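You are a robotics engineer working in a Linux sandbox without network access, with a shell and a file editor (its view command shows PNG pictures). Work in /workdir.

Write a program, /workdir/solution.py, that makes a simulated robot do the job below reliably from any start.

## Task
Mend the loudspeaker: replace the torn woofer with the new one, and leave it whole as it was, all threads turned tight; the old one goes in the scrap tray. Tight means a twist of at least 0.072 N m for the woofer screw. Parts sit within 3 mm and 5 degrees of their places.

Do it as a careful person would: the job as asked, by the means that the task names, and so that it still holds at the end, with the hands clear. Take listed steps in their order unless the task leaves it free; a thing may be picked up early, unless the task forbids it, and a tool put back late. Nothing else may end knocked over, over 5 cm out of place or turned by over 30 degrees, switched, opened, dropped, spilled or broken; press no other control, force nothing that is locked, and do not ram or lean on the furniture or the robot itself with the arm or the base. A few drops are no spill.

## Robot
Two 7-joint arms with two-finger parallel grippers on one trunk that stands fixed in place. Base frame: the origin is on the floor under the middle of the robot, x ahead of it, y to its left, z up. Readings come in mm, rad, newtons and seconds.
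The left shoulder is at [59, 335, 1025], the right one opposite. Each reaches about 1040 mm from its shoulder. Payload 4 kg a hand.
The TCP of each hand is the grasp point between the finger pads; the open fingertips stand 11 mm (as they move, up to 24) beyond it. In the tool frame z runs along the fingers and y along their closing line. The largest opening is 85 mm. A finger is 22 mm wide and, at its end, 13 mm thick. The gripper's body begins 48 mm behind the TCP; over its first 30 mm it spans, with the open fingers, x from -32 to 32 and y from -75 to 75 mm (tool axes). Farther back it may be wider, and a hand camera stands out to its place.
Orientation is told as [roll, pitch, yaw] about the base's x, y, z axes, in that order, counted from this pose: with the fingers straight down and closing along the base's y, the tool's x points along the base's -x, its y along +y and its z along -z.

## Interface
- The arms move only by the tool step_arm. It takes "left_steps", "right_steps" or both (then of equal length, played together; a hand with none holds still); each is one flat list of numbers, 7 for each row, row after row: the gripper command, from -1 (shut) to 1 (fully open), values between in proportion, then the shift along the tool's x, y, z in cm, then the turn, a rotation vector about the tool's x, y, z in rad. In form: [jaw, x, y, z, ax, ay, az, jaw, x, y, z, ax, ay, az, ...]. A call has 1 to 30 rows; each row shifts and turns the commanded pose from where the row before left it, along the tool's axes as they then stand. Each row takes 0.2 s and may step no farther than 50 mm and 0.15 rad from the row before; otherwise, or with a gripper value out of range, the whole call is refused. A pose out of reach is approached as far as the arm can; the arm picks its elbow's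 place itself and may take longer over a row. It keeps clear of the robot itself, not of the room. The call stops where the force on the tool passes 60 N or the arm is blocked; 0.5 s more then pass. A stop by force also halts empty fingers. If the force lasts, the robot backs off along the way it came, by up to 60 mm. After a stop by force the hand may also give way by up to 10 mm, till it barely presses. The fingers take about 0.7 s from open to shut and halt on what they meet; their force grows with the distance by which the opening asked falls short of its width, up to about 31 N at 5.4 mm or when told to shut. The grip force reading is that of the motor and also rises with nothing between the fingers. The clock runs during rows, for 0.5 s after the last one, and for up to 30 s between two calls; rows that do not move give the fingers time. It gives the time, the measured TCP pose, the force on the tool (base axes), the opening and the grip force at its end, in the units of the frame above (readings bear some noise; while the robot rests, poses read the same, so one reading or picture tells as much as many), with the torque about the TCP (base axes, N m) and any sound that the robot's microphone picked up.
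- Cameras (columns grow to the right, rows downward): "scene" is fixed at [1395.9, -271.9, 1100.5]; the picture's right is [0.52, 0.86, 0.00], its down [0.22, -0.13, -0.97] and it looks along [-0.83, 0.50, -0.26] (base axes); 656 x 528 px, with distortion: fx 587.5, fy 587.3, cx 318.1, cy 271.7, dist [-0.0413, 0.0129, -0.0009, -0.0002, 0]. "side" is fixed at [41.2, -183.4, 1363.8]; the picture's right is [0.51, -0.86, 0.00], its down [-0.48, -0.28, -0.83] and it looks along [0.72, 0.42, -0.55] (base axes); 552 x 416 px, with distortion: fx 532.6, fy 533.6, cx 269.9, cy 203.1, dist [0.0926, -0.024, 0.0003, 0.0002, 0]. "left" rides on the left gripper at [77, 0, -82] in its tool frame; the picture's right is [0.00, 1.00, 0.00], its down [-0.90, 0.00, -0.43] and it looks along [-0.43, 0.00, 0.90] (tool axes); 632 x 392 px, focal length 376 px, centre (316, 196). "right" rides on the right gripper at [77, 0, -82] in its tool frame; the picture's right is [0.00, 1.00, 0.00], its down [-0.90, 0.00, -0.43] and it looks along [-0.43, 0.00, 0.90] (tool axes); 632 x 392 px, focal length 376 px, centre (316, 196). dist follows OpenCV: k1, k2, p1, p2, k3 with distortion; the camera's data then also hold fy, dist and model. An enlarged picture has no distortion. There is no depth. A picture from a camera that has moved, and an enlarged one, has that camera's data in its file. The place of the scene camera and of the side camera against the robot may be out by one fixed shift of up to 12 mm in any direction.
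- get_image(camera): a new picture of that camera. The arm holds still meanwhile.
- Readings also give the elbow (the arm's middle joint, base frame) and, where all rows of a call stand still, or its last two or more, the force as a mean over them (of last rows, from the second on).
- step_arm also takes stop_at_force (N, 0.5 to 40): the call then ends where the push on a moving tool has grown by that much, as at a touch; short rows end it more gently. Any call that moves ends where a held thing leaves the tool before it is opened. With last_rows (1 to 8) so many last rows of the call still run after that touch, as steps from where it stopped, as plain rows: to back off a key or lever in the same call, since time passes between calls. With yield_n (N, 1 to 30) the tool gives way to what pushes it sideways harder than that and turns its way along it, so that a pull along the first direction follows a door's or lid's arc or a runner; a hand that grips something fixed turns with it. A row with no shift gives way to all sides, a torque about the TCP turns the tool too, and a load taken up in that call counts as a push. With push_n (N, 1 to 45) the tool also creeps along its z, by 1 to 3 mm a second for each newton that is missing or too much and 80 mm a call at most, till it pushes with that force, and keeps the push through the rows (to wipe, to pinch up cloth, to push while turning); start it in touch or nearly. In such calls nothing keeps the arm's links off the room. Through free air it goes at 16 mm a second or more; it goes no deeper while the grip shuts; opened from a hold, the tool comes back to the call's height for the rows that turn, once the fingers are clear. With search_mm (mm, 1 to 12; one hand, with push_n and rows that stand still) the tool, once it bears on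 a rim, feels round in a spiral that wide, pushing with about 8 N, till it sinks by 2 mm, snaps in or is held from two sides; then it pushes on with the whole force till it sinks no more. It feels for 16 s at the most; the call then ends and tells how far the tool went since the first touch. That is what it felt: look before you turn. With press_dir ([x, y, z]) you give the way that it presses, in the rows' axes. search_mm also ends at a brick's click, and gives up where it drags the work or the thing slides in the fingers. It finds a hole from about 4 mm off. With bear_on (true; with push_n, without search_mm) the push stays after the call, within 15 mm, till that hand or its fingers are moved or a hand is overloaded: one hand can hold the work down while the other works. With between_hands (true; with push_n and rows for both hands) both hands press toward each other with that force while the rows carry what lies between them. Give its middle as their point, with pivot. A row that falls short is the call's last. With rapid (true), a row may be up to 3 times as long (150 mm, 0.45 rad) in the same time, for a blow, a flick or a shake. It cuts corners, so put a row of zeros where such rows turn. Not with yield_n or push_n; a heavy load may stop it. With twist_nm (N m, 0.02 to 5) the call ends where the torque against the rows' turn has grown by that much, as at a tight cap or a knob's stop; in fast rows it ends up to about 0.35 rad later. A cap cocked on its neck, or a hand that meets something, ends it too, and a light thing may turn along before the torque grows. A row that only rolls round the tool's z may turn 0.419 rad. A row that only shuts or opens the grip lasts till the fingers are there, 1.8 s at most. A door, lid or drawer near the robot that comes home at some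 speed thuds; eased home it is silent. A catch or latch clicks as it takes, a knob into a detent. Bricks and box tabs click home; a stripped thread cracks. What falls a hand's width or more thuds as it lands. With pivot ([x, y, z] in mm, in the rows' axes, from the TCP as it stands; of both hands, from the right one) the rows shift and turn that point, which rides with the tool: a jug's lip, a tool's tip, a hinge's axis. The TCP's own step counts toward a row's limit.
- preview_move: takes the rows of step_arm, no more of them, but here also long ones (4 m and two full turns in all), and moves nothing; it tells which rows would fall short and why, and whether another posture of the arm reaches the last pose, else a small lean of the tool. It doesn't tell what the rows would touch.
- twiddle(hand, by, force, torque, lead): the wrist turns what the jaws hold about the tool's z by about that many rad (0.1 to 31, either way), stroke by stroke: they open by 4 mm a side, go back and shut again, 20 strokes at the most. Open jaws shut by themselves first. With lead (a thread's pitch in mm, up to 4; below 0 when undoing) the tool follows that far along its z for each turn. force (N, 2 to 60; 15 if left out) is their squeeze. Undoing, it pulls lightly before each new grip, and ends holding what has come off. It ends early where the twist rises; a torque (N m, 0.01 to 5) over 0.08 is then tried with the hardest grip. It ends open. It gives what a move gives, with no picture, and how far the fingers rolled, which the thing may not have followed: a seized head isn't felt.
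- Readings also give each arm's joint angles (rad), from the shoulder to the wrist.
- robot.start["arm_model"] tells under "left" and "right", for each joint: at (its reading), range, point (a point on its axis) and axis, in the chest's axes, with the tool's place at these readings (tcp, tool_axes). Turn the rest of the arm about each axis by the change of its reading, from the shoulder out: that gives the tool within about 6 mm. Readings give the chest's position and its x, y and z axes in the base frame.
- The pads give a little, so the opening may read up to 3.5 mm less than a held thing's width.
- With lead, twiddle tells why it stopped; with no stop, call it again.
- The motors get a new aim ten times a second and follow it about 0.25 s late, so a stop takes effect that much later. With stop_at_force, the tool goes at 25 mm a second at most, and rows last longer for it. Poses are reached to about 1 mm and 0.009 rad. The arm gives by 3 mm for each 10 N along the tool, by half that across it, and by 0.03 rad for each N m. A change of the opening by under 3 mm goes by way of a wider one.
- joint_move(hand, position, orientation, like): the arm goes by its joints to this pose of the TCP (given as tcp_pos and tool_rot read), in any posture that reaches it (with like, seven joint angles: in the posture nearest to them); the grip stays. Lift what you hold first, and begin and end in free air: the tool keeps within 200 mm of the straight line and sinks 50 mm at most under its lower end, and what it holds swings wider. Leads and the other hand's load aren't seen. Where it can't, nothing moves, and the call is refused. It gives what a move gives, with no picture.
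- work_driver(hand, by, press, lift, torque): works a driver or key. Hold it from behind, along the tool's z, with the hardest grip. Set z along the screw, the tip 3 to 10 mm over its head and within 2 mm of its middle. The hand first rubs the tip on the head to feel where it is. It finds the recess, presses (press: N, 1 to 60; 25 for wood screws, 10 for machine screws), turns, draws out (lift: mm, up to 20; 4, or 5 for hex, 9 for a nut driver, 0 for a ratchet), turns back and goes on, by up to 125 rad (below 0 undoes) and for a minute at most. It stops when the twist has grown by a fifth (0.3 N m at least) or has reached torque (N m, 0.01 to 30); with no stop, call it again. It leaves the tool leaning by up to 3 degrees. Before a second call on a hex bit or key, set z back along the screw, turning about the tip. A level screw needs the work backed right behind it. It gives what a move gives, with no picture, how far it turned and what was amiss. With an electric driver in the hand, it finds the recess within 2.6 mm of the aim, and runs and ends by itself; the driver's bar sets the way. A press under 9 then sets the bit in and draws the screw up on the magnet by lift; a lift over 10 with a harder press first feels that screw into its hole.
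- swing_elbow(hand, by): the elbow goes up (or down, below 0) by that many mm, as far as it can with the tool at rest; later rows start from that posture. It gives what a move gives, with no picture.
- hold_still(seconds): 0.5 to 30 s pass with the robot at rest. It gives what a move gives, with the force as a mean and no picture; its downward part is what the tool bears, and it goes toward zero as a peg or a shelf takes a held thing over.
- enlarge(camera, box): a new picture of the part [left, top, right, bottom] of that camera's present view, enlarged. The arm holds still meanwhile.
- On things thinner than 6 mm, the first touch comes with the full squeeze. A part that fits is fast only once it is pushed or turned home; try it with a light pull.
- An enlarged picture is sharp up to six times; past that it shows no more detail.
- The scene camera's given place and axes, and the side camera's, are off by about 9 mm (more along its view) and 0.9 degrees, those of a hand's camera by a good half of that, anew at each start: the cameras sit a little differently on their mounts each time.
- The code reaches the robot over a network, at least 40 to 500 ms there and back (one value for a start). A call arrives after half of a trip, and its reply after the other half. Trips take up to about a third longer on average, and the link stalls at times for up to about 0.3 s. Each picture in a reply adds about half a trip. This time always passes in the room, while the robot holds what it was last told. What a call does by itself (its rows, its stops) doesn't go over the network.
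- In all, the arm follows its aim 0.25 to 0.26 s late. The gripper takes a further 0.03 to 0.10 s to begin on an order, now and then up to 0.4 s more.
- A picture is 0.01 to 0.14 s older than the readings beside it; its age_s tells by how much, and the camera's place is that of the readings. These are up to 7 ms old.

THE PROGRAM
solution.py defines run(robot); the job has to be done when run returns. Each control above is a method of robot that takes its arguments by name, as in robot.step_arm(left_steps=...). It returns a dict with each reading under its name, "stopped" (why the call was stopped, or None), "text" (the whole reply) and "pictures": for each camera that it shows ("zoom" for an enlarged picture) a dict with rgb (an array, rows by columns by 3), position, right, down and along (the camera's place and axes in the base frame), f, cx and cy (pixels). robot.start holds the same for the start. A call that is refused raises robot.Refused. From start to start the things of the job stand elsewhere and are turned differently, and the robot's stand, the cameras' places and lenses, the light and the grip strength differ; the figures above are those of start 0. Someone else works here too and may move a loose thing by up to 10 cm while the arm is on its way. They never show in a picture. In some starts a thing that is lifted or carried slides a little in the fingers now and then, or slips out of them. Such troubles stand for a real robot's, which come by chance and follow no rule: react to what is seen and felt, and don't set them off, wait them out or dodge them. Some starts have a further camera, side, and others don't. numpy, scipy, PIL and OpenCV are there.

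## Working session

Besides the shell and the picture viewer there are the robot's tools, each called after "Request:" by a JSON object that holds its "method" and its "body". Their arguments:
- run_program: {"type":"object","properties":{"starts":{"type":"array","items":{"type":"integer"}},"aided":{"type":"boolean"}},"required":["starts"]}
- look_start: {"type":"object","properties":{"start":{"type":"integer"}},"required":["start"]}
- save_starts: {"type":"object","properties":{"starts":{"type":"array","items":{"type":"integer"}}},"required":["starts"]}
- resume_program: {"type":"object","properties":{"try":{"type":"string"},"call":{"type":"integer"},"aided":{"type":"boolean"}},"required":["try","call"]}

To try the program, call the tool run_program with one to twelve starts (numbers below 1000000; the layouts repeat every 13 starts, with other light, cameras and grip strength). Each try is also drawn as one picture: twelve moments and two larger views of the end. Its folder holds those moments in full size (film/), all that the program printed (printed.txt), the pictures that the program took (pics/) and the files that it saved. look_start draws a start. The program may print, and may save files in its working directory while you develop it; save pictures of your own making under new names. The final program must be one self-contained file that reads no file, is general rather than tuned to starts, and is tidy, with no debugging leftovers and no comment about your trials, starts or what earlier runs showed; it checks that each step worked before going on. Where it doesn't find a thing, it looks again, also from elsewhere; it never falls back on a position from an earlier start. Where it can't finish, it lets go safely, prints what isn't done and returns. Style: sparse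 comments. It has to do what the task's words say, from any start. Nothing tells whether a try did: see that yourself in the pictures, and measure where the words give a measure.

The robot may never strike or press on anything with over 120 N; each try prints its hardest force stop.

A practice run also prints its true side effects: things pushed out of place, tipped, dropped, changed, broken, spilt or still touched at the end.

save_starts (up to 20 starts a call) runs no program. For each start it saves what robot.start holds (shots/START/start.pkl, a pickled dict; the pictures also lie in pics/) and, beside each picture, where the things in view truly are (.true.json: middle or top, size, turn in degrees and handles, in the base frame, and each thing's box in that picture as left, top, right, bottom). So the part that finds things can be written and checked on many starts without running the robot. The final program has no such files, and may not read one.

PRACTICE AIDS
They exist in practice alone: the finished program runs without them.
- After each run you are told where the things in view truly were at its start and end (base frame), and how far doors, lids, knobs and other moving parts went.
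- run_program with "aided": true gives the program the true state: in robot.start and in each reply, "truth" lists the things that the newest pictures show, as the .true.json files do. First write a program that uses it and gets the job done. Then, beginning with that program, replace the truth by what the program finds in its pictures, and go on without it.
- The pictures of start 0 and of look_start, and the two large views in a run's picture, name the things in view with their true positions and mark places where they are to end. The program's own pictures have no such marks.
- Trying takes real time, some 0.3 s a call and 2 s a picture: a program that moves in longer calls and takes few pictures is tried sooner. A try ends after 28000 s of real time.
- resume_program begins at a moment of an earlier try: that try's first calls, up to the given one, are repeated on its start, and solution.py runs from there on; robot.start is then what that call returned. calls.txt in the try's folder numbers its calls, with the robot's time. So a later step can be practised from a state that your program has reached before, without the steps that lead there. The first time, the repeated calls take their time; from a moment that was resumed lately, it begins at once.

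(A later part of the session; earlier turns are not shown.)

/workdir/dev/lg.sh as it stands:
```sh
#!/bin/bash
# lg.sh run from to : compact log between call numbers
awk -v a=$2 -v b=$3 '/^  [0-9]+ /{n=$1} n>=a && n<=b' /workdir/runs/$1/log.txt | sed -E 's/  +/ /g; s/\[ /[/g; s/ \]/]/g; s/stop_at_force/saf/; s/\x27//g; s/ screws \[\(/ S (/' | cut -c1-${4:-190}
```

Request:
{"method": "run_program", "body": {"starts": [101,102,103,104,105,106,107,108,109,110,111,112]}}

```text
start 101: the program ran to its end; ended at 772 s after 377 calls; force stops 0; side effects: none; picture: runs/034_start101/film.png
truly, at the start (base frame, mm): spare loudspeaker middle [634.0, 25.0, 806.0], turned 10.0 degrees; new woofer middle [376.0, -28.0, 773.0], turned -70.0 degrees; woofer screw middle [610.0, -60.0, 867.0], turned 10.0 degrees; woofer screw middle [596.0, 17.0, 867.0], turned 10.0 degrees; woofer screw middle [687.0, -46.0, 867.0], turned 10.0 degrees; woofer screw middle [673.0, 31.0, 867.0], turned 10.0 degrees; torn woofer middle [641.0, -15.0, 853.0], turned 10.0 degrees; scrap tray top [835.0, -25.0, 744.0], turned 0.0 degrees; electric cross screwdriver middle [379.0, 178.0, 899.0], turned -16.0 degrees; cross screwdriver middle [459.0, 155.0, 841.0], turned -16.0 degrees; way bar (green end pushed in: it drives in; red: o middle [380.0, 183.0, 848.0], slid to -5.0 (shut -5.0, open 5.0); tool block middle [419.0, 166.0, 775.0], turned -16.0 degrees
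truly, at the end (base frame, mm): spare loudspeaker middle [634.0, 25.0, 806.0], turned 10.0 degrees; new woofer middle [641.0, -15.0, 853.0], turned -80.0 degrees; woofer screw middle [609.0, -60.0, 867.0], turned -60.0 degrees; woofer screw middle [686.0, -47.0, 867.0], turned -166.0 degrees; woofer screw middle [672.0, 30.0, 867.0], turned -170.0 degrees; torn woofer middle [819.0, -18.0, 777.0], turned 18.0 degrees; scrap tray top [835.0, -25.0, 744.0], turned 0.0 degrees; electric cross screwdriver middle [381.0, 178.0, 899.0], turned -15.0 degrees; way bar (green end pushed in: it drives in; red: o middle [381.0, 183.0, 848.0], slid to -5.0 (shut -5.0, open 5.0); cross screwdriver middle [459.0, 155.0, 841.0], turned -16.0 degrees; electric cross screwdriver shaft middle [379.0, 178.0, 795.0], turned to 9121.2 degrees (shut 0.0, open 360.0); tool block middle [419.0, 166.0, 775.0], turned -16.0 degrees
truly, parts that move: way bar (green end pushed in: it drives in; red: o slides from -5 (shut) to 5 (open) mm: -5 at the start, -5 to 5 on the way, -5 at the end; electric cross screwdriver shaft turns from 0 (shut) to 360 (open) degrees: -0 at the start, -0.5 to 18213.7 on the way, 9121.2 at the end
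done: the new woofer is in, its screws are tight and the torn one is in the scrap tray

start 102: the program ran to its end; ended at 740 s after 429 calls; force stops 0; side effects: none; picture: runs/034_start102/film.png
truly, at the start (base frame, mm): spare loudspeaker middle [646.0, 46.0, 806.0], turned 6.0 degrees; new woofer middle [379.0, -31.0, 773.0], turned 40.0 degrees; woofer screw middle [615.0, -37.0, 867.0], turned 6.0 degrees; woofer screw middle [607.0, 41.0, 867.0], turned 6.0 degrees; woofer screw middle [693.0, -28.0, 867.0], turned 6.0 degrees; woofer screw middle [685.0, 49.0, 867.0], turned 6.0 degrees; torn woofer middle [650.0, 6.0, 853.0], turned 6.0 degrees; scrap tray top [835.0, 25.0, 744.0], turned 0.0 degrees; cross screwdriver middle [426.0, 144.0, 841.0], turned 25.0 degrees; electric cross screwdriver middle [350.0, 110.0, 899.0], turned 25.0 degrees; way bar (green end pushed in: it drives in; red: o middle [348.0, 114.0, 848.0], slid to -5.0 (shut -5.0, open 5.0); tool block middle [389.0, 127.0, 775.0], turned 25.0 degrees; electric cross screwdriver shaft middle [351.0, 109.0, 795.0], turned to -0.0 degrees (shut 0.0, open 360.0); leaflet middle [728.0, 390.0, 873.0], turned -18.0 degrees
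truly, at the end (base frame, mm): spare loudspeaker middle [645.0, 45.0, 806.0], turned 5.0 degrees; new woofer middle [649.0, 5.0, 853.0], turned 6.0 degrees; woofer screw middle [613.0, -37.0, 867.0], turned -142.0 degrees; woofer screw middle [606.0, 41.0, 867.0], turned -175.0 degrees; woofer screw middle [691.0, -30.0, 867.0], turned 24.0 degrees; woofer screw middle [683.0, 48.0, 867.0], turned -32.0 degrees; torn woofer middle [820.0, 31.0, 777.0], turned 14.0 degrees; scrap tray top [835.0, 25.0, 744.0], turned 0.0 degrees; electric cross screwdriver middle [353.0, 110.0, 899.0], turned 25.0 degrees; way bar (green end pushed in: it drives in; red: o middle [350.0, 114.0, 848.0], slid to -5.0 (shut -5.0, open 5.0); cross screwdriver middle [429.0, 145.0, 841.0], turned 25.0 degrees; electric cross screwdriver shaft middle [351.0, 109.0, 795.0], turned to 7506.7 degrees (shut 0.0, open 360.0); tool block middle [389.0, 127.0, 775.0], turned 25.0 degrees
truly, parts that move: way bar (green end pushed in: it drives in; red: o slides from -5 (shut) to 5 (open) mm: -5 at the start, -5 to 5 on the way, -5 at the end; electric cross screwdriver shaft turns from 0 (shut) to 360 (open) degrees: -0 at the start, -0 to 16656.2 on the way, 7506.7 at the end
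done: the new woofer is in, its screws are tight and the torn one is in the scrap tray

start 103: the program ran to its end; ended at 227 s after 119 calls; force stops 0; side effects: none; picture: runs/034_start103/film.png
truly, at the start (base frame, mm): spare loudspeaker middle [646.0, 226.0, 806.0], turned -5.0 degrees; new woofer middle [409.0, 104.0, 773.0], turned -173.0 degrees; woofer screw middle [600.0, 150.0, 867.0], turned -5.0 degrees; woofer screw middle [607.0, 228.0, 867.0], turned -5.0 degrees; woofer screw middle [677.0, 143.0, 867.0], turned -5.0 degrees; woofer screw middle [684.0, 221.0, 867.0], turned -5.0 degrees; torn woofer middle [642.0, 186.0, 853.0], turned -5.0 degrees; scrap tray top [835.0, 125.0, 744.0], turned 0.0 degrees; cross screwdriver middle [434.0, 284.0, 841.0], turned 15.0 degrees; electric cross screwdriver middle [353.0, 263.0, 899.0], turned 15.0 degrees; way bar (green end pushed in: it drives in; red: o middle [352.0, 268.0, 848.0], slid to -5.0 (shut -5.0, open 5.0); electric cross screwdriver shaft middle [353.0, 262.0, 795.0], turned to -0.0 degrees (shut 0.0, open 360.0); tool block middle [394.0, 273.0, 775.0], turned 15.0 degrees; leaflet middle [770.0, 472.0, 873.0], turned -3.0 degrees
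truly, at the end (base frame, mm): spare loudspeaker middle [646.0, 226.0, 806.0], turned -5.0 degrees; new woofer middle [409.0, 104.0, 773.0], turned -173.0 degrees; woofer screw middle [599.0, 150.0, 872.0], turned 143.0 degrees; woofer screw middle [541.0, 196.0, 743.0], turned 13.0 degrees; woofer screw middle [677.0, 143.0, 872.0], turned -145.0 degrees; woofer screw middle [684.0, 221.0, 872.0], turned -123.0 degrees; torn woofer middle [642.0, 186.0, 853.0], turned -5.0 degrees; scrap tray top [835.0, 125.0, 744.0], turned 0.0 degrees; cross screwdriver middle [434.0, 284.0, 841.0], turned 15.0 degrees; electric cross screwdriver middle [350.0, 262.0, 899.0], turned 16.0 degrees; way bar (green end pushed in: it drives in; red: o middle [350.0, 267.0, 848.0], slid to -5.0 (shut -5.0, open 5.0); tool block middle [394.0, 273.0, 775.0], turned 15.0 degrees; leaflet middle [770.0, 472.0, 873.0], turned -3.0 degrees; electric cross screwdriver shaft middle [353.0, 263.0, 795.0], turned to 16831.2 degrees (shut 0.0, open 360.0); scrap tray middle [835.0, 125.0, 755.0], turned 0.0 degrees; screw stand middle [861.0, 295.0, 746.0], turned 16.0 degrees
truly, parts that move: way bar (green end pushed in: it drives in; red: o slides from -5 (shut) to 5 (open) mm: -5 at the start, -5 to -5 on the way, -5 at the end; electric cross screwdriver shaft turns from 0 (shut) to 360 (open) degrees: -0 at the start, -0 to 16831.2 on the way, 16831.2 at the end
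stopped: the screw slipped out of the hand. Not done: take out screws, scrap old woofer, fit new woofer, put in screws, tighten screws

start 104: the program ran to its end; ended at 711 s after 420 calls; force stops 0; side effects: none; picture: runs/034_start104/film.png
truly, at the start (base frame, mm): spare loudspeaker middle [666.0, 184.0, 806.0], turned 2.0 degrees; new woofer middle [462.0, 99.0, 773.0], turned -99.0 degrees; woofer screw middle [630.0, 104.0, 867.0], turned 2.0 degrees; woofer screw middle [627.0, 182.0, 867.0], turned 2.0 degrees; woofer screw middle [708.0, 107.0, 867.0], turned 2.0 degrees; woofer screw middle [705.0, 185.0, 867.0], turned 2.0 degrees; torn woofer middle [667.0, 144.0, 853.0], turned 2.0 degrees; scrap tray top [885.0, 125.0, 744.0], turned 0.0 degrees; electric cross screwdriver middle [426.0, 289.0, 899.0], turned -8.0 degrees; cross screwdriver middle [509.0, 276.0, 841.0], turned -8.0 degrees; way bar (green end pushed in: it drives in; red: o middle [427.0, 293.0, 848.0], slid to -5.0 (shut -5.0, open 5.0); electric cross screwdriver shaft middle [426.0, 288.0, 795.0], turned to -0.0 degrees (shut 0.0, open 360.0); tool block middle [468.0, 282.0, 775.0], turned -8.0 degrees; leaflet middle [777.0, 476.0, 873.0], turned 5.0 degrees
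truly, at the end (base frame, mm): spare loudspeaker middle [665.0, 184.0, 806.0], turned 2.0 degrees; new woofer middle [667.0, 144.0, 853.0], turned -89.0 degrees; woofer screw middle [629.0, 104.0, 867.0], turned 107.0 degrees; woofer screw middle [627.0, 182.0, 867.0], turned -19.0 degrees; woofer screw middle [707.0, 107.0, 867.0], turned -180.0 degrees; woofer screw middle [704.0, 185.0, 867.0], turned -51.0 degrees; torn woofer middle [867.0, 130.0, 777.0], turned 4.0 degrees; scrap tray top [885.0, 125.0, 744.0], turned 0.0 degrees; electric cross screwdriver middle [428.0, 290.0, 899.0], turned -7.0 degrees; way bar (green end pushed in: it drives in; red: o middle [427.0, 294.0, 848.0], slid to -5.0 (shut -5.0, open 5.0); cross screwdriver middle [508.0, 278.0, 841.0], turned -8.0 degrees; electric cross screwdriver shaft middle [426.0, 288.0, 795.0], turned to 7205.8 degrees (shut 0.0, open 360.0); tool block middle [468.0, 282.0, 775.0], turned -8.0 degrees; leaflet middle [777.0, 476.0, 873.0], turned 5.0 degrees
truly, parts that move: way bar (green end pushed in: it drives in; red: o slides from -5 (shut) to 5 (open) mm: -5 at the start, -5 to 5 on the way, -5 at the end; electric cross screwdriver shaft turns from 0 (shut) to 360 (open) degrees: -0 at the start, -0.2 to 16528.2 on the way, 7205.8 at the end
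done: the new woofer is in, its screws are tight and the torn one is in the scrap tray

start 105: the program ran to its end; ended at 755 s after 523 calls; force stops 0; side effects: none; picture: runs/034_start105/film.png
truly, at the start (base frame, mm): spare loudspeaker middle [634.0, 93.0, 806.0], turned 2.0 degrees; new woofer middle [437.0, -4.0, 773.0], turned 90.0 degrees; woofer screw middle [597.0, 13.0, 867.0], turned 2.0 degrees; woofer screw middle [595.0, 91.0, 867.0], turned 2.0 degrees; woofer screw middle [675.0, 16.0, 867.0], turned 2.0 degrees; woofer screw middle [673.0, 94.0, 867.0], turned 2.0 degrees; torn woofer middle [635.0, 53.0, 853.0], turned 2.0 degrees; scrap tray top [835.0, 25.0, 744.0], turned 0.0 degrees; electric cross screwdriver middle [362.0, 232.0, 899.0], turned 5.0 degrees; cross screwdriver middle [445.0, 238.0, 841.0], turned 5.0 degrees; way bar (green end pushed in: it drives in; red: o middle [361.0, 237.0, 848.0], slid to -5.0 (shut -5.0, open 5.0); electric cross screwdriver shaft middle [362.0, 231.0, 795.0], turned to -0.0 degrees (shut 0.0, open 360.0); tool block middle [404.0, 235.0, 775.0], turned 5.0 degrees; leaflet middle [816.0, 370.0, 873.0], turned -6.0 degrees
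truly, at the end (base frame, mm): spare loudspeaker middle [633.0, 94.0, 806.0], turned 1.0 degrees; new woofer middle [634.0, 53.0, 853.0], turned 91.0 degrees; woofer screw middle [595.0, 14.0, 867.0], turned 146.0 degrees; woofer screw middle [594.0, 92.0, 867.0], turned 101.0 degrees; woofer screw middle [673.0, 15.0, 867.0], turned -132.0 degrees; woofer screw middle [672.0, 93.0, 867.0], turned -13.0 degrees; torn woofer middle [818.0, 32.0, 777.0], turned 5.0 degrees; scrap tray top [835.0, 25.0, 744.0], turned 0.0 degrees; electric cross screwdriver middle [364.0, 230.0, 899.0], turned 6.0 degrees; way bar (green end pushed in: it drives in; red: o middle [363.0, 236.0, 849.0], slid to -5.0 (shut -5.0, open 5.0); cross screwdriver middle [446.0, 237.0, 841.0], turned 5.0 degrees; electric cross screwdriver shaft middle [363.0, 232.0, 795.0], turned to 5978.8 degrees (shut 0.0, open 360.0); tool block middle [405.0, 235.0, 775.0], turned 5.0 degrees
truly, parts that move: way bar (green end pushed in: it drives in; red: o slides from -5 (shut) to 5 (open) mm: -5 at the start, -5 to 5 on the way, -5 at the end; electric cross screwdriver shaft turns from 0 (shut) to 360 (open) degrees: -0 at the start, -0 to 15359.3 on the way, 5978.8 at the end
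done: the new woofer is in, its screws are tight and the torn one is in the scrap tray

start 106: the program ran to its end; ended at 659 s after 450 calls; force stops 0; side effects: none; picture: runs/034_start106/film.png
truly, at the start (base frame, mm): spare loudspeaker middle [627.0, 62.0, 806.0], turned 3.0 degrees; new woofer middle [450.0, 13.0, 773.0], turned 150.0 degrees; woofer screw middle [593.0, -19.0, 867.0], turned 3.0 degrees; woofer screw middle [589.0, 59.0, 867.0], turned 3.0 degrees; woofer screw middle [671.0, -15.0, 867.0], turned 3.0 degrees; woofer screw middle [666.0, 63.0, 867.0], turned 3.0 degrees; torn woofer middle [630.0, 22.0, 853.0], turned 3.0 degrees; scrap tray top [835.0, 25.0, 744.0], turned 0.0 degrees; electric cross screwdriver middle [353.0, 166.0, 899.0], turned 34.0 degrees; cross screwdriver middle [423.0, 211.0, 841.0], turned 34.0 degrees; way bar (green end pushed in: it drives in; red: o middle [350.0, 169.0, 848.0], slid to -5.0 (shut -5.0, open 5.0); electric cross screwdriver shaft middle [353.0, 165.0, 795.0], turned to -0.0 degrees (shut 0.0, open 360.0); tool block middle [388.0, 188.0, 775.0], turned 34.0 degrees
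truly, at the end (base frame, mm): spare loudspeaker middle [627.0, 62.0, 806.0], turned 3.0 degrees; new woofer middle [630.0, 22.0, 853.0], turned -177.0 degrees; woofer screw middle [593.0, -19.0, 867.0], turned 118.0 degrees; woofer screw middle [588.0, 59.0, 867.0], turned 26.0 degrees; woofer screw middle [671.0, -15.0, 867.0], turned -168.0 degrees; woofer screw middle [666.0, 63.0, 867.0], turned 157.0 degrees; torn woofer middle [819.0, 31.0, 777.0], turned 10.0 degrees; electric cross screwdriver middle [355.0, 163.0, 899.0], turned 34.0 degrees; way bar (green end pushed in: it drives in; red: o middle [352.0, 167.0, 848.0], slid to -5.0 (shut -5.0, open 5.0); cross screwdriver middle [422.0, 211.0, 841.0], turned 35.0 degrees; electric cross screwdriver shaft middle [354.0, 163.0, 795.0], turned to 6417.0 degrees (shut 0.0, open 360.0); tool block middle [389.0, 186.0, 775.0], turned 35.0 degrees
truly, parts that move: way bar (green end pushed in: it drives in; red: o slides from -5 (shut) to 5 (open) mm: -5 at the start, -5 to 5 on the way, -5 at the end; electric cross screwdriver shaft turns from 0 (shut) to 360 (open) degrees: -0 at the start, -0.1 to 15700.7 on the way, 6417 at the end
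done: the new woofer is in, its screws are tight and the torn one is in the scrap tray

start 107: the program ran to its end; ended at 696 s after 380 calls; force stops 0; side effects: none; picture: runs/034_start107/film.png
truly, at the start (base frame, mm): spare loudspeaker middle [682.0, 142.0, 806.0], turned 0.0 degrees; new woofer middle [503.0, 65.0, 773.0], turned -152.0 degrees; woofer screw middle [643.0, 141.0, 867.0], turned 0.0 degrees; woofer screw middle [721.0, 63.0, 867.0], turned 0.0 degrees; woofer screw middle [721.0, 141.0, 867.0], turned 0.0 degrees; torn woofer middle [682.0, 102.0, 853.0], turned 0.0 degrees; scrap tray top [885.0, 75.0, 744.0], turned 0.0 degrees; electric cross screwdriver middle [439.0, 231.0, 899.0], turned 22.0 degrees; way bar (green end pushed in: it drives in; red: o middle [438.0, 236.0, 848.0], slid to -5.0 (shut -5.0, open 5.0); cross screwdriver middle [517.0, 261.0, 841.0], turned 22.0 degrees; tool block middle [479.0, 246.0, 775.0], turned 22.0 degrees
truly, at the end (base frame, mm): spare loudspeaker middle [682.0, 142.0, 806.0], turned 0.0 degrees; new woofer middle [682.0, 102.0, 853.0], turned 180.0 degrees; woofer screw middle [720.0, 63.0, 867.0], turned 83.0 degrees; torn woofer middle [867.0, 79.0, 777.0], turned 0.0 degrees; scrap tray top [885.0, 75.0, 744.0], turned 0.0 degrees; electric cross screwdriver middle [440.0, 231.0, 899.0], turned 22.0 degrees; way bar (green end pushed in: it drives in; red: o middle [438.0, 235.0, 848.0], slid to -5.0 (shut -5.0, open 5.0); cross screwdriver middle [518.0, 260.0, 841.0], turned 22.0 degrees; electric cross screwdriver shaft middle [440.0, 230.0, 795.0], turned to 8230.4 degrees (shut 0.0, open 360.0); tool block middle [479.0, 246.0, 775.0], turned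 22.0 degrees
truly, parts that move: way bar (green end pushed in: it drives in; red: o slides from -5 (shut) to 5 (open) mm: -5 at the start, -5 to 5 on the way, -5 at the end; electric cross screwdriver shaft turns from 0 (shut) to 360 (open) degrees: -0 at the start, -0 to 17295.4 on the way, 8230.4 at the end
done: the new woofer is in, its screws are tight and the torn one is in the scrap tray

start 108: the program ran to its end; ended at 635 s after 417 calls; force stops 0; side effects: none; picture: runs/034_start108/film.png
truly, at the start (base frame, mm): spare loudspeaker middle [633.0, 41.0, 806.0], turned -10.0 degrees; new woofer middle [409.0, -37.0, 773.0], turned -136.0 degrees; woofer screw middle [581.0, -30.0, 867.0], turned -10.0 degrees; woofer screw middle [594.0, 47.0, 867.0], turned -10.0 degrees; woofer screw middle [658.0, -43.0, 867.0], turned -10.0 degrees; woofer screw middle [671.0, 34.0, 867.0], turned -10.0 degrees; torn woofer middle [626.0, 2.0, 853.0], turned -10.0 degrees; scrap tray top [835.0, -25.0, 744.0], turned 0.0 degrees; cross screwdriver middle [463.0, 161.0, 841.0], turned -2.0 degrees; electric cross screwdriver middle [380.0, 166.0, 899.0], turned -2.0 degrees; way bar (green end pushed in: it drives in; red: o middle [380.0, 170.0, 848.0], slid to -5.0 (shut -5.0, open 5.0); electric cross screwdriver shaft middle [380.0, 165.0, 795.0], turned to -0.0 degrees (shut 0.0, open 360.0); tool block middle [422.0, 163.0, 775.0], turned -2.0 degrees; leaflet middle [820.0, 363.0, 873.0], turned 14.0 degrees; screw stand middle [807.0, 106.0, 746.0], turned -2.0 degrees
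truly, at the end (base frame, mm): spare loudspeaker middle [633.0, 41.0, 806.0], turned -10.0 degrees; new woofer middle [626.0, 2.0, 853.0], turned -100.0 degrees; woofer screw middle [581.0, -30.0, 867.0], turned -89.0 degrees; woofer screw middle [594.0, 47.0, 867.0], turned -120.0 degrees; woofer screw middle [658.0, -43.0, 867.0], turned 119.0 degrees; woofer screw middle [671.0, 34.0, 867.0], turned -121.0 degrees; torn woofer middle [818.0, -18.0, 777.0], turned -5.0 degrees; scrap tray top [835.0, -25.0, 744.0], turned 0.0 degrees; electric cross screwdriver middle [381.0, 166.0, 899.0], turned -2.0 degrees; way bar (green end pushed in: it drives in; red: o middle [381.0, 171.0, 848.0], slid to -5.0 (shut -5.0, open 5.0); cross screwdriver middle [463.0, 162.0, 841.0], turned -3.0 degrees; electric cross screwdriver shaft middle [380.0, 166.0, 795.0], turned to 6663.6 degrees (shut 0.0, open 360.0); tool block middle [422.0, 164.0, 775.0], turned -3.0 degrees
truly, parts that move: way bar (green end pushed in: it drives in; red: o slides from -5 (shut) to 5 (open) mm: -5 at the start, -5 to 5 on the way, -5 at the end; electric cross screwdriver shaft turns from 0 (shut) to 360 (open) degrees: -0 at the start, -0 to 15805.1 on the way, 6663.6 at the end
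done: the new woofer is in, its screws are tight and the torn one is in the scrap tray

start 109: the program ran to its end; ended at 388 s after 257 calls; force stops 0; side effects: none; picture: runs/034_start109/film.png
truly, at the start (base frame, mm): spare loudspeaker middle [567.0, -24.0, 806.0], turned -2.0 degrees; new woofer middle [325.0, -67.0, 773.0], turned -56.0 degrees; woofer screw middle [526.0, -102.0, 867.0], turned -2.0 degrees; woofer screw middle [528.0, -24.0, 867.0], turned -2.0 degrees; woofer screw middle [604.0, -105.0, 867.0], turned -2.0 degrees; woofer screw middle [606.0, -27.0, 867.0], turned -2.0 degrees; torn woofer middle [566.0, -64.0, 853.0], turned -2.0 degrees; scrap tray top [785.0, -75.0, 744.0], turned 0.0 degrees; cross screwdriver middle [379.0, 96.0, 841.0], turned -22.0 degrees; electric cross screwdriver middle [302.0, 128.0, 899.0], turned -22.0 degrees; way bar (green end pushed in: it drives in; red: o middle [304.0, 133.0, 848.0], slid to -5.0 (shut -5.0, open 5.0); tool block middle [341.0, 112.0, 775.0], turned -22.0 degrees; electric cross screwdriver shaft middle [302.0, 128.0, 795.0], turned to -0.0 degrees (shut 0.0, open 360.0); leaflet middle [692.0, 236.0, 873.0], turned -7.0 degrees; screw stand middle [776.0, 64.0, 746.0], turned 0.0 degrees
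truly, at the end (base frame, mm): spare loudspeaker middle [568.0, -25.0, 806.0], turned -2.0 degrees; new woofer middle [567.0, -64.0, 853.0], turned -92.0 degrees; woofer screw middle [526.0, -102.0, 872.0], turned 39.0 degrees; woofer screw middle [516.0, 73.0, 878.0], turned 148.0 degrees; woofer screw middle [544.0, -23.0, 879.0], turned 72.0 degrees; woofer screw middle [626.0, 70.0, 878.0], turned 32.0 degrees; torn woofer middle [769.0, -67.0, 777.0], turned 7.0 degrees; scrap tray top [785.0, -75.0, 744.0], turned 0.0 degrees; cross screwdriver middle [379.0, 96.0, 841.0], turned -22.0 degrees; electric cross screwdriver middle [302.0, 125.0, 899.0], turned -22.0 degrees; way bar (green end pushed in: it drives in; red: o middle [304.0, 131.0, 849.0], slid to -5.0 (shut -5.0, open 5.0); tool block middle [341.0, 112.0, 775.0], turned -22.0 degrees; leaflet middle [692.0, 236.0, 873.0], turned -7.0 degrees; electric cross screwdriver shaft middle [302.0, 128.0, 795.0], turned to 16128.4 degrees (shut 0.0, open 360.0); scrap tray middle [785.0, -75.0, 755.0], turned 0.0 degrees; screw stand middle [776.0, 64.0, 746.0], turned 0.0 degrees
truly, parts that move: way bar (green end pushed in: it drives in; red: o slides from -5 (shut) to 5 (open) mm: -5 at the start, -5 to -5 on the way, -5 at the end; electric cross screwdriver shaft turns from 0 (shut) to 360 (open) degrees: -0 at the start, -0 to 16128.5 on the way, 16128.4 at the end
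stopped: the loudspeaker cannot be made out. Not done: put in screws, tighten screws

start 110: the program ran to its end; ended at 672 s after 377 calls; force stops 0; side effects: none; picture: runs/034_start110/film.png
truly, at the start (base frame, mm): spare loudspeaker middle [639.0, 80.0, 806.0], turned 0.0 degrees; new woofer middle [441.0, 21.0, 773.0], turned -177.0 degrees; woofer screw middle [600.0, 1.0, 867.0], turned 0.0 degrees; woofer screw middle [600.0, 79.0, 867.0], turned 0.0 degrees; woofer screw middle [678.0, 1.0, 867.0], turned 0.0 degrees; woofer screw middle [678.0, 79.0, 867.0], turned 0.0 degrees; torn woofer middle [639.0, 40.0, 853.0], turned 0.0 degrees; scrap tray top [835.0, 25.0, 744.0], turned 0.0 degrees; electric cross screwdriver middle [379.0, 214.0, 899.0], turned -16.0 degrees; cross screwdriver middle [459.0, 191.0, 841.0], turned -16.0 degrees; way bar (green end pushed in: it drives in; red: o middle [380.0, 219.0, 848.0], slid to -5.0 (shut -5.0, open 5.0); electric cross screwdriver shaft middle [378.0, 214.0, 795.0], turned to -0.0 degrees (shut 0.0, open 360.0); tool block middle [419.0, 202.0, 775.0], turned -16.0 degrees; leaflet middle [731.0, 419.0, 873.0], turned -9.0 degrees
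truly, at the end (base frame, mm): spare loudspeaker middle [638.0, 79.0, 806.0], turned 0.0 degrees; new woofer middle [639.0, 39.0, 853.0], turned 179.0 degrees; woofer screw middle [599.0, 1.0, 867.0], turned 128.0 degrees; woofer screw middle [599.0, 79.0, 867.0], turned 92.0 degrees; woofer screw middle [677.0, 0.0, 867.0], turned -104.0 degrees; woofer screw middle [677.0, 78.0, 867.0], turned 156.0 degrees; torn woofer middle [818.0, 31.0, 777.0], turned 5.0 degrees; scrap tray top [835.0, 25.0, 744.0], turned 0.0 degrees; electric cross screwdriver middle [376.0, 213.0, 899.0], turned -16.0 degrees; way bar (green end pushed in: it drives in; red: o middle [379.0, 218.0, 849.0], slid to -5.0 (shut -5.0, open 5.0); cross screwdriver middle [461.0, 190.0, 841.0], turned -16.0 degrees; electric cross screwdriver shaft middle [378.0, 214.0, 795.0], turned to 7776.2 degrees (shut 0.0, open 360.0); tool block middle [420.0, 202.0, 775.0], turned -16.0 degrees
truly, parts that move: way bar (green end pushed in: it drives in; red: o slides from -5 (shut) to 5 (open) mm: -5 at the start, -5 to 5 on the way, -5 at the end; electric cross screwdriver shaft turns from 0 (shut) to 360 (open) degrees: -0 at the start, -0.3 to 16845.1 on the way, 7776.2 at the end
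done: the new woofer is in, its screws are tight and the torn one is in the scrap tray

start 111: the program ran to its end; ended at 452 s after 310 calls; force stops 0; side effects: none; picture: runs/034_start111/film.png
truly, at the start (base frame, mm): spare loudspeaker middle [628.0, 111.0, 806.0], turned -5.0 degrees; new woofer middle [397.0, 51.0, 773.0], turned -85.0 degrees; woofer screw middle [583.0, 35.0, 867.0], turned -5.0 degrees; woofer screw middle [589.0, 113.0, 867.0], turned -5.0 degrees; woofer screw middle [660.0, 29.0, 867.0], turned -5.0 degrees; woofer screw middle [667.0, 107.0, 867.0], turned -5.0 degrees; torn woofer middle [625.0, 71.0, 853.0], turned -5.0 degrees; scrap tray top [835.0, 75.0, 744.0], turned 0.0 degrees; electric cross screwdriver middle [362.0, 248.0, 899.0], turned -14.0 degrees; cross screwdriver middle [443.0, 227.0, 841.0], turned -14.0 degrees; way bar (green end pushed in: it drives in; red: o middle [363.0, 252.0, 848.0], slid to -5.0 (shut -5.0, open 5.0); electric cross screwdriver shaft middle [362.0, 247.0, 795.0], turned to -0.0 degrees (shut 0.0, open 360.0); tool block middle [403.0, 237.0, 775.0], turned -14.0 degrees; leaflet middle [762.0, 408.0, 873.0], turned -7.0 degrees
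truly, at the end (base frame, mm): spare loudspeaker middle [628.0, 111.0, 806.0], turned -5.0 degrees; new woofer middle [397.0, 51.0, 773.0], turned -85.0 degrees; woofer screw middle [583.0, 35.0, 872.0], turned -53.0 degrees; woofer screw middle [589.0, 113.0, 872.0], turned -63.0 degrees; woofer screw middle [660.0, 29.0, 872.0], turned -160.0 degrees; woofer screw middle [667.0, 107.0, 872.0], turned 154.0 degrees; torn woofer middle [625.0, 71.0, 853.0], turned -5.0 degrees; scrap tray top [835.0, 75.0, 744.0], turned 0.0 degrees; electric cross screwdriver middle [363.0, 248.0, 899.0], turned -15.0 degrees; way bar (green end pushed in: it drives in; red: o middle [363.0, 254.0, 848.0], slid to -5.0 (shut -5.0, open 5.0); cross screwdriver middle [441.0, 226.0, 841.0], turned -15.0 degrees; electric cross screwdriver shaft middle [361.0, 249.0, 795.0], turned to 16876.0 degrees (shut 0.0, open 360.0); tool block middle [402.0, 238.0, 775.0], turned -15.0 degrees
truly, parts that move: way bar (green end pushed in: it drives in; red: o slides from -5 (shut) to 5 (open) mm: -5 at the start, -5 to -5 on the way, -5 at the end; electric cross screwdriver shaft turns from 0 (shut) to 360 (open) degrees: -0 at the start, -0 to 16876.2 on the way, 16876 at the end
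stopped: the driver could not be put back. Not done: undo screws, take out screws, scrap old woofer, fit new woofer, put in screws, tighten screws

start 112: the program ran to its end; ended at 615 s after 420 calls; force stops 0; side effects: none; picture: runs/034_start112/film.png
truly, at the start (base frame, mm): spare loudspeaker middle [634.0, 77.0, 806.0], turned -10.0 degrees; new woofer middle [408.0, 4.0, 773.0], turned 174.0 degrees; woofer screw middle [583.0, 5.0, 867.0], turned -10.0 degrees; woofer screw middle [596.0, 82.0, 867.0], turned -10.0 degrees; woofer screw middle [660.0, -8.0, 867.0], turned -10.0 degrees; woofer screw middle [673.0, 69.0, 867.0], turned -10.0 degrees; torn woofer middle [628.0, 37.0, 853.0], turned -10.0 degrees; scrap tray top [835.0, 25.0, 744.0], turned 0.0 degrees; electric cross screwdriver middle [376.0, 206.0, 899.0], turned 26.0 degrees; cross screwdriver middle [451.0, 242.0, 841.0], turned 26.0 degrees; way bar (green end pushed in: it drives in; red: o middle [374.0, 210.0, 848.0], slid to -5.0 (shut -5.0, open 5.0); electric cross screwdriver shaft middle [376.0, 205.0, 795.0], turned to -0.0 degrees (shut 0.0, open 360.0); tool block middle [414.0, 224.0, 775.0], turned 26.0 degrees
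truly, at the end (base frame, mm): spare loudspeaker middle [633.0, 77.0, 806.0], turned -10.0 degrees; new woofer middle [626.0, 38.0, 853.0], turned 169.0 degrees; woofer screw middle [581.0, 6.0, 867.0], turned -93.0 degrees; woofer screw middle [595.0, 83.0, 867.0], turned -91.0 degrees; woofer screw middle [657.0, -8.0, 867.0], turned -101.0 degrees; woofer screw middle [671.0, 69.0, 867.0], turned -78.0 degrees; torn woofer middle [817.0, 31.0, 777.0], turned -5.0 degrees; scrap tray top [835.0, 25.0, 744.0], turned 0.0 degrees; electric cross screwdriver middle [377.0, 206.0, 899.0], turned 26.0 degrees; way bar (green end pushed in: it drives in; red: o middle [375.0, 210.0, 848.0], slid to -5.0 (shut -5.0, open 5.0); cross screwdriver middle [452.0, 242.0, 841.0], turned 26.0 degrees; electric cross screwdriver shaft middle [377.0, 205.0, 795.0], turned to 6475.7 degrees (shut 0.0, open 360.0); tool block middle [415.0, 224.0, 775.0], turned 26.0 degrees
truly, parts that move: way bar (green end pushed in: it drives in; red: o slides from -5 (shut) to 5 (open) mm: -5 at the start, -5 to 5 on the way, -5 at the end; electric cross screwdriver shaft turns from 0 (shut) to 360 (open) degrees: -0 at the start, -0 to 15618.7 on the way, 6475.7 at the end
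done: the new woofer is in, its screws are tight and the torn one is in the scrap tray
```

```bash
cd /workdir; python dev/slides.py 034; dev/lg.sh 034_start103 98 119 170; echo; dev/lg.sh 034_start109 236 250 150 | grep -v '^# put'; echo; grep -n 'dock_driver\|feed\|BLOCK' runs/034_start111/log.txt | cut -c1-150 | awk 'NR<45'
```

```text
034_start101 | take [ 79.3 1.5 179.6] S103 [0.74 0.35] true None S266 [ 0.81 -0.09] true None | take [ 77.6 -1. 180.9]
034_start102 | take [ 80.7 0.8 179. ] | take [ 77.3 0.5 181.5]
034_start103 | take [ 80.9 0. 180.3] 51:undo [-2.8 -0. 5.1] S113 [ 0.2 -0.73] true None !!115 ['heard: thud, thud', 'stopped in row 12 (left hand): the held thing 
034_start104 | take [ 79. 0.6 179.9] | take [ 81.6 -1.9 179.5] 362:tighten [ 1.5 0.5 -1.1] 373:tighten [ 2.1 0.3 -1.2]
034_start105 | take [ 79.4 2. 180.2] S173 [0.06 0.71] true None S191 [0.91 0.33] true None | take [ 74.8 -3.4 181.4]
034_start106 | take [ 80.3 0. 179.1] | take [ 79.2 -0.5 180.5]
034_start107 | take [ 80.2 1.1 179.6] S288 [0.93 0.17] true None | take [ 79.3 3.3 179.5]
034_start108 | take [ 80.9 1.4 180.6] S111 [0.83 0.85] true None S148 [ 0.68 -0.52] true None | take [ 75.1 -0.7 181.4] 371:tighten [ 1.9 0.8 -1. ] 379:tighten [ 1.8 0.6 -1. ]
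034_start109 | take [ 80.3 1.4 179.7]
034_start110 | take [ 79.8 1. 179.5] S133 [-0.8 -0.64] true None S151 [0.58 0.42] true None S238 [-1.02 -0.03] true None S276 [ 1.1 -0.37] true None | take [ 78. 0.9 179.8]
034_start111 | take [ 79.9 0.7 179.4] 129:dock_driver [-2.1 -1. 1.3] 183:dock_driver [-2.1 -1.5 1.7]
034_start112 | take [ 80.2 1. 180.3] 46:undo [-1.9 -0.7 3.5] 54:undo [-1.2 -0.2 2.6] 71:undo [ 1.7 0.4 -0.9] S171 [0.94 0.53] true None S270 [-0.85 -0.28] true None S317 [-0.64 -0.3 ] true None | take [8.04e+01 1.00e-01 1.79e+02]
 98 189 leave_driver l 7 {saf: 3} [351.1 262.2 946.8] F [0.4 0.2 -3.4] Tz -0.01 w 42.1 j 1.82 -0.29 !! [TOUCH]
 99 191 leave_driver l 4 [351. 262.2 946.9] F [-1.2 0.7 0.] Tz 0.01 w 68.6 j 1.82 -0.29 
 100 193 leave_driver l 6 [351. 263.5 1016.6] F [-0.2 -0.3 0.3] Tz 0.0 w 68.6 j 1.70 -0.32 
 101 200 park_screw/pick_screw/find_cabinet l 30 [623.1 217.1 1030.5] F [-0.5 0.6 0.7] Tz 0.02 w 24.5 j 1.26 2.29 
 102 get_image park_screw/pick_screw/find_cabinet
# settle CABINET [641.75 185.13 870.28] 354.9 sup 0.67
# cabinet [641.75 185.13 870.28] 354.87 sup 0.67
 103 203 park_screw/pick_screw l 6 [605.9 225.2 911.1] F [0.2 0.6 0.] Tz 0.01 w 24.5 j 1.61 2.11 
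 104 enlarge park_screw/pick_screw/see_head
# settle SCREW_HEAD [606.02 227.72 880.28] 0.0 sup 0.97
# head [-0.37 0.26] true None
 105 204 park_screw/pick_screw l 2 [605.4 226.1 908.1] F [-0.9 0.3 -0.6] Tz -0.01 w 24.5 j 1.62 2.11 
# put miss [0.18 -1.42 -0.23]
 106 206 park_screw/pick_screw l 4 {saf: 3} [605.2 227.1 899.8] F [-0.5 -0.4 0.7] Tz 0.0 w 24.5 j 1.63 2.10 
 107 207 park_screw/pick_screw l 2 [604.9 228.3 899.] F [-0.1 -0.1 0.5] Tz 0.0 w 24.5 j 1.63 2.09 
 108 208 park_screw/pick_screw l 2 [605.2 227.3 898.8] F [1. -0.5 0.3] Tz -0.03 w 24.5 j 1.63 2.09 
# put miss [-0.06 -0.09 0.47]
 109 210 park_screw/pick_screw l 4 [605.2 227.5 898.8] F [0. -0.1 -0.1] Tz 0.07 w 9.2 j 1.63 2.09 
 110 212 park_screw/pick_screw l 5 {saf: 6} [604.7 228.6 910.6] F [-0.2 1.2 0.] Tz -0.02 w 9.2 j 1.62 2.11 
 111 213 park_screw/pick_screw l 3 [604.7 228. 926.1] F [0.2 0.7 0.2] Tz -0.01 w 9.2 j 1.60 2.13 
 112 216 park_screw/carry_screw l 12 [599.1 324.8 914.2] F [-0.7 0.9 0.7] Tz -0.02 w 9.2 j 1.48 1.49 
 113 enlarge park_screw/carry_screw/see_head
# settle SCREW_HEAD [599.54 325. 895.68] 0.0 sup 1.00
# head [0.2 -0.73] true None
 114 get_image park_screw/carry_screw
# settle BOX [631.19 186.74 870.28] 348.9 sup 0.30
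 115 221 park_screw/carry_screw/find_cabinet l 12 [624.3 216.9 1029.9] F [-0.1 -0.2 -1.3] Tz 0.0 w 0.0 j 1.25 2.31 !! [heard: thud, thud, stopped in row 12 (left hand): t
PRINT stopped: the screw slipped out of the hand. Not done: take out screws, scrap old woofer, fit new woofer, put in screws, tighten screws
 116 222 let_go r 3 [350. -430.1 1150.1] F [0.2 -0.2 -0.2] Tz 0.0 w 84.9 j 1.54 2.49 
 117 224 let_go l 4 [624.3 216.9 1029.8] F [-0.9 -0.5 0.] Tz -0.01 w 20.1 j 1.25 2.31 
 118 226 let_go l 3 [625.1 217.1 1050.2] F [0.9 0.5 1.] Tz -0.05 w 20.1 j 1.20 2.33 
 119 227 let_go l 2 [625. 217.2 1049.9] F [-0.3 0. -0.8] Tz 0.01 w 20.1 j 1.20 2.33 

 236 358 insert_screw/pick_screw l 2 [623. 19. 926.2] F [0.3 -0.1 -0.2] Tz 0.03 w 8.8 j 1.23 2.17 
 237 360 insert_screw/carry_screw l 7 [603.3 -104.6 915.6] F [-0.1 -0.5 0.7] Tz 0.0 w 8.8 j 0.99 2.23 
 238 enlarge insert_screw/carry_screw/see_head
# settle SCREW_HEAD [603.84 -104.83 897.44] 0.0 sup 0.91
# head [-0.08 -0.12] true None
 239 get_image insert_screw/carry_screw
# settle BOX [565.67 -63.93 870.24] -1.8 sup 0.04
 240 362 insert_screw/carry_screw/find_cabinet l 8 [543.2 -22.6 1030.] F [0.6 -0.4 0.] Tz 0.02 w 8.8 j 1.15 2.24 
 241 get_image insert_screw/carry_screw/find_cabinet
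# settle CABINET [565.66 -64.47 870.24] -1.9 sup 0.54
# cabinet [565.66 -64.47 870.24] -1.88 sup 0.54
 242 365 insert_screw/carry_screw l 7 [603. -104.1 913.6] F [0. 0.2 0.4] Tz -0.02 w 8.8 j 1.00 2.22 
 243 enlarge insert_screw/carry_screw/see_head
# settle SCREW_HEAD [603.97 -104.45 895.45] 0.0 sup 0.94
# head [0.26 -0.36] true None
 244 get_image insert_screw/carry_screw
# settle BOX [566.55 -64.9 870.24] -0.4 sup 0.04
 245 367 insert_screw/carry_screw/find_cabinet l 8 [544.4 -21.5 1030.3] F [-0.4 0.6 0.5] Tz 0.0 w 8.8 j 1.16 2.24 
 246 get_image insert_screw/carry_screw/find_cabinet
# settle CABINET [565.69 -64.67 870.24] -1.9 sup 0.56
# cabinet [565.69 -64.67 870.24] -1.91 sup 0.56
 247 370 insert_screw/carry_screw l 7 [602.4 -105.6 914.7] F [0.1 -0.4 1.] Tz -0.02 w 8.8 j 1.00 2.23 
 248 enlarge insert_screw/carry_screw/see_head
# settle SCREW_HEAD [602.95 -105.56 896.54] 0.0 sup 0.94
# head [-0.13 0.03] true None
 249 get_image insert_screw/carry_screw
# settle BOX [565.55 -63.94 870.24] -1.9 sup 0.04
 250 372 insert_screw/carry_screw/find_cabinet l 8 [543.5 -21.3 1029.9] F [-0.1 -0.2 0.1] Tz -0.02 w 8.8 j 1.16 2.25 

122:  74 143 dock_driver l 30  [ 365.4  123.1 1046.8] F [-0.7  0.4 -3.5] Tz -0.01 w 42.1 j 1.35 -0.28 
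123:  75 144 dock_driver l 1  [ 365.7  123.3 1046.8] F [ 0.2 -0.3 -2.9] Tz 0.0 w 42.1 j 1.35 -0.28 
124:  76 get_image dock_driver
127:  77 enlarge dock_driver
128:# search BLOCK_HOLE [361.42 247.3  810.04] 0.0 sup 1.00
129:  78 146 dock_driver l 5  [ 362.3  247.  1039.6] F [-0.6 -0.1 -3.5] Tz -0.01 w 42.1 j 1.55 -0.01 
130:  79 get_image dock_driver
133:  80 148 dock_driver/feed l 4  [ 362.2  246.2 1008.4] F [ 0.2  0.7 -3. ] Tz 0.0 w 42.1 j 1.61 -0.02 
134:  81 150 dock_driver/feed l 2  [ 361.2  247.5 1008.8] F [-0.2  0.4 -2.9] Tz -0.02 w 42.1 j 1.61 -0.02 
135:  82 151 dock_driver/feed l 2  [ 361.4  246.8 1008.8] F [ 0.1  0.6 -3.1] Tz 0.01 w 42.1 j 1.62 -0.02 
136:  83 152 dock_driver/feed l 2  [ 361.   247.8 1008.9] F [-0.9  0.3 -2.8] Tz 0.01 w 42.1 j 1.62 -0.01 
138:  84 155 dock_driver/feed l 26 {'stop_at_force': 3} [362.3 247.5 995.6] F [ 0.1 -0.7 -3.1] Tz -0.03 w 42.1 j 1.64 -0.01 !! ['TOUCH']
139:  85 156 dock_driver/feed l 2  [362.2 246.4 998.3] F [ 0.1  0.1 -2.8] Tz -0.03 w 42.1 j 1.64 -0.02 
140:  86 158 dock_driver/feed l 2  [362.7 246.5 997.2] F [ 0.2 -0.7 -2.9] Tz 0.01 w 42.1 j 1.63 -0.02 
141:  87 159 dock_driver/feed l 2  [362.7 246.9 998.4] F [-0.6  0.3 -3.2] Tz 0.01 w 42.1 j 1.63 -0.02 
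142:  88 160 dock_driver/feed l 2  [363.4 247.2 997.6] F [ 0.1 -0.4 -2.8] Tz -0.03 w 42.1 j 1.63 -0.02 
144:  89 162 dock_driver/feed l 16 {'stop_at_force': 3} [363.3 247.3 995.9] F [ 0.5  0.  -3.2] Tz 0.04 w 42.1 j 1.63 -0.02 !! ['TOUCH']
145:  90 163 dock_driver/feed l 2  [363.  247.4 998. ] F [ 0.4  1.  -3.5] Tz 0.02 w 42.1 j 1.63 -0.02 
146:  91 164 dock_driver/feed l 2  [362.6 248.  998.2] F [ 0.5 -0.9 -3.5] Tz 0.03 w 42.1 j 1.63 -0.01 
147:  92 165 dock_driver/feed l 2  [361.5 248.  997.4] F [ 0.8 -1.3 -4.1] Tz 0.0 w 42.1 j 1.64 -0.01 
149:  93 167 dock_driver/feed l 16 {'stop_at_force': 3} [361.3 247.7 995.8] F [ 0.4 -0.4 -1.9] Tz 0.0 w 42.1 j 1.64 -0.01 !! ['TOUCH']
150:  94 168 dock_driver/feed l 2  [361.  248.1 998.8] F [ 0.8 -1.5 -2.2] Tz -0.02 w 42.1 j 1.64 -0.01 
151:  95 169 dock_driver/feed l 2  [360.8 247.  997.5] F [ 0.4 -0.5 -3.7] Tz 0.02 w 42.1 j 1.64 -0.02 
153:  96 171 dock_driver/feed l 16 {'stop_at_force': 3} [360.9 246.8 995.8] F [ 0.4  0.1 -2.8] Tz 0.01 w 42.1 j 1.64 -0.02 !! ['TOUCH']
154:  97 172 dock_driver/feed l 2  [360.8 247.1 998.5] F [ 0.5  0.  -2.3] Tz 0.0 w 42.1 j 1.64 -0.02 
155:  98 173 dock_driver/feed l 2  [361.6 247.5 997.2] F [ 0.   0.  -3.6] Tz -0.03 w 42.1 j 1.64 -0.01 
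156:  99 174 dock_driver/feed l 2  [361.7 245.8 997.6] F [ 0.1  0.2 -3.3] Tz 0.0 w 42.1 j 1.64 -0.02 
157:  100 176 dock_driver/feed l 2  [361.5 246.1 998. ] F [-0.4 -0.6 -3.3] Tz 0.0 w 42.1 j 1.63 -0.02 
158:  101 177 dock_driver/feed l 2  [361.7 245.9 998. ] F [-0.5  1.  -2.3] Tz 0.0 w 42.1 j 1.63 -0.02 
160:  102 178 dock_driver/feed l 16 {'stop_at_force': 3} [362.1 246.6 996.1] F [ 0.3  0.3 -2.8] Tz 0.0 w 42.1 j 1.64 -0.02 !! ['TOUCH']
161:  103 180 dock_driver/feed l 2  [361.4 245.8 998.1] F [ 0.4  1.6 -2.8] Tz 0.02 w 42.1 j 1.64 -0.02 
162:  104 181 dock_driver/feed l 2  [363.4 246.  998.4] F [-1.6  0.7 -2.8] Tz 0.01 w 42.1 j 1.63 -0.01 
163:  105 182 dock_driver/feed l 2  [363.8 246.6 998.5] F [-1.5 -0.2 -2.6] Tz 0.0 w 42.1 j 1.62 -0.01 
164:  106 183 dock_driver/feed l 2  [363.7 247.9 997.4] F [-2.2  0.2 -2.8] Tz 0.0 w 42.1 j 1.63 -0.01 
165:  107 184 dock_driver/feed l 2  [364.3 247.5 998.9] F [-1.2  0.9 -2.1] Tz -0.02 w 42.1 j 1.62 -0.01 
167:  108 186 dock_driver/feed l 16 {'stop_at_force': 3} [364.1 247.1 996.2] F [-1.   0.6 -1.7] Tz 0.0 w 42.1 j 1.63 -0.01 !! ['TOUCH']
168:  109 187 dock_driver/feed l 2  [364.6 247.7 998. ] F [-1.7 -0.7 -3.1] Tz 0.06 w 42.1 j 1.63 -0.01 
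169:  110 188 dock_driver/feed l 2  [360.1 245.3 998.4] F [ 0.8  0.6 -2.4] Tz -0.02 w 42.1 j 1.64 -0.03 
170:  111 189 dock_driver/feed l 2  [360.1 245.4 998.3] F [ 1.2  0.6 -2.5] Tz 0.0 w 42.1 j 1.65 -0.03 
171:  112 191 dock_driver/feed l 2  [360.9 245.6 998.2] F [ 2.1  1.2 -1.6] Tz -0.01 w 42.1 j 1.64 -0.02 
172:  113 192 dock_driver/feed l 2  [360.5 245.3 998.1] F [ 1.9 -0.1 -4.4] Tz 0.0 w 42.1 j 1.64 -0.02 
174:  114 193 dock_driver/feed l 16 {'stop_at_force': 3} [360.4 245.1 996.1] F [ 0.3 -0.3 -2.2] Tz -0.03 w 42.1 j 1.64 -0.02 !! ['TOUCH']
175:  115 194 dock_driver/feed l 2  [360.3 245.4 998.6] F [ 1.1  0.3 -2.6] Tz -0.02 w 42.1 j 1.63 -0.02 
176:  116 196 dock_driver/feed l 2  [361.3 249.1 998.2] F [ 0.4 -1.  -3.4] Tz 0.01 w 42.1 j 1.63 -0.01 
```

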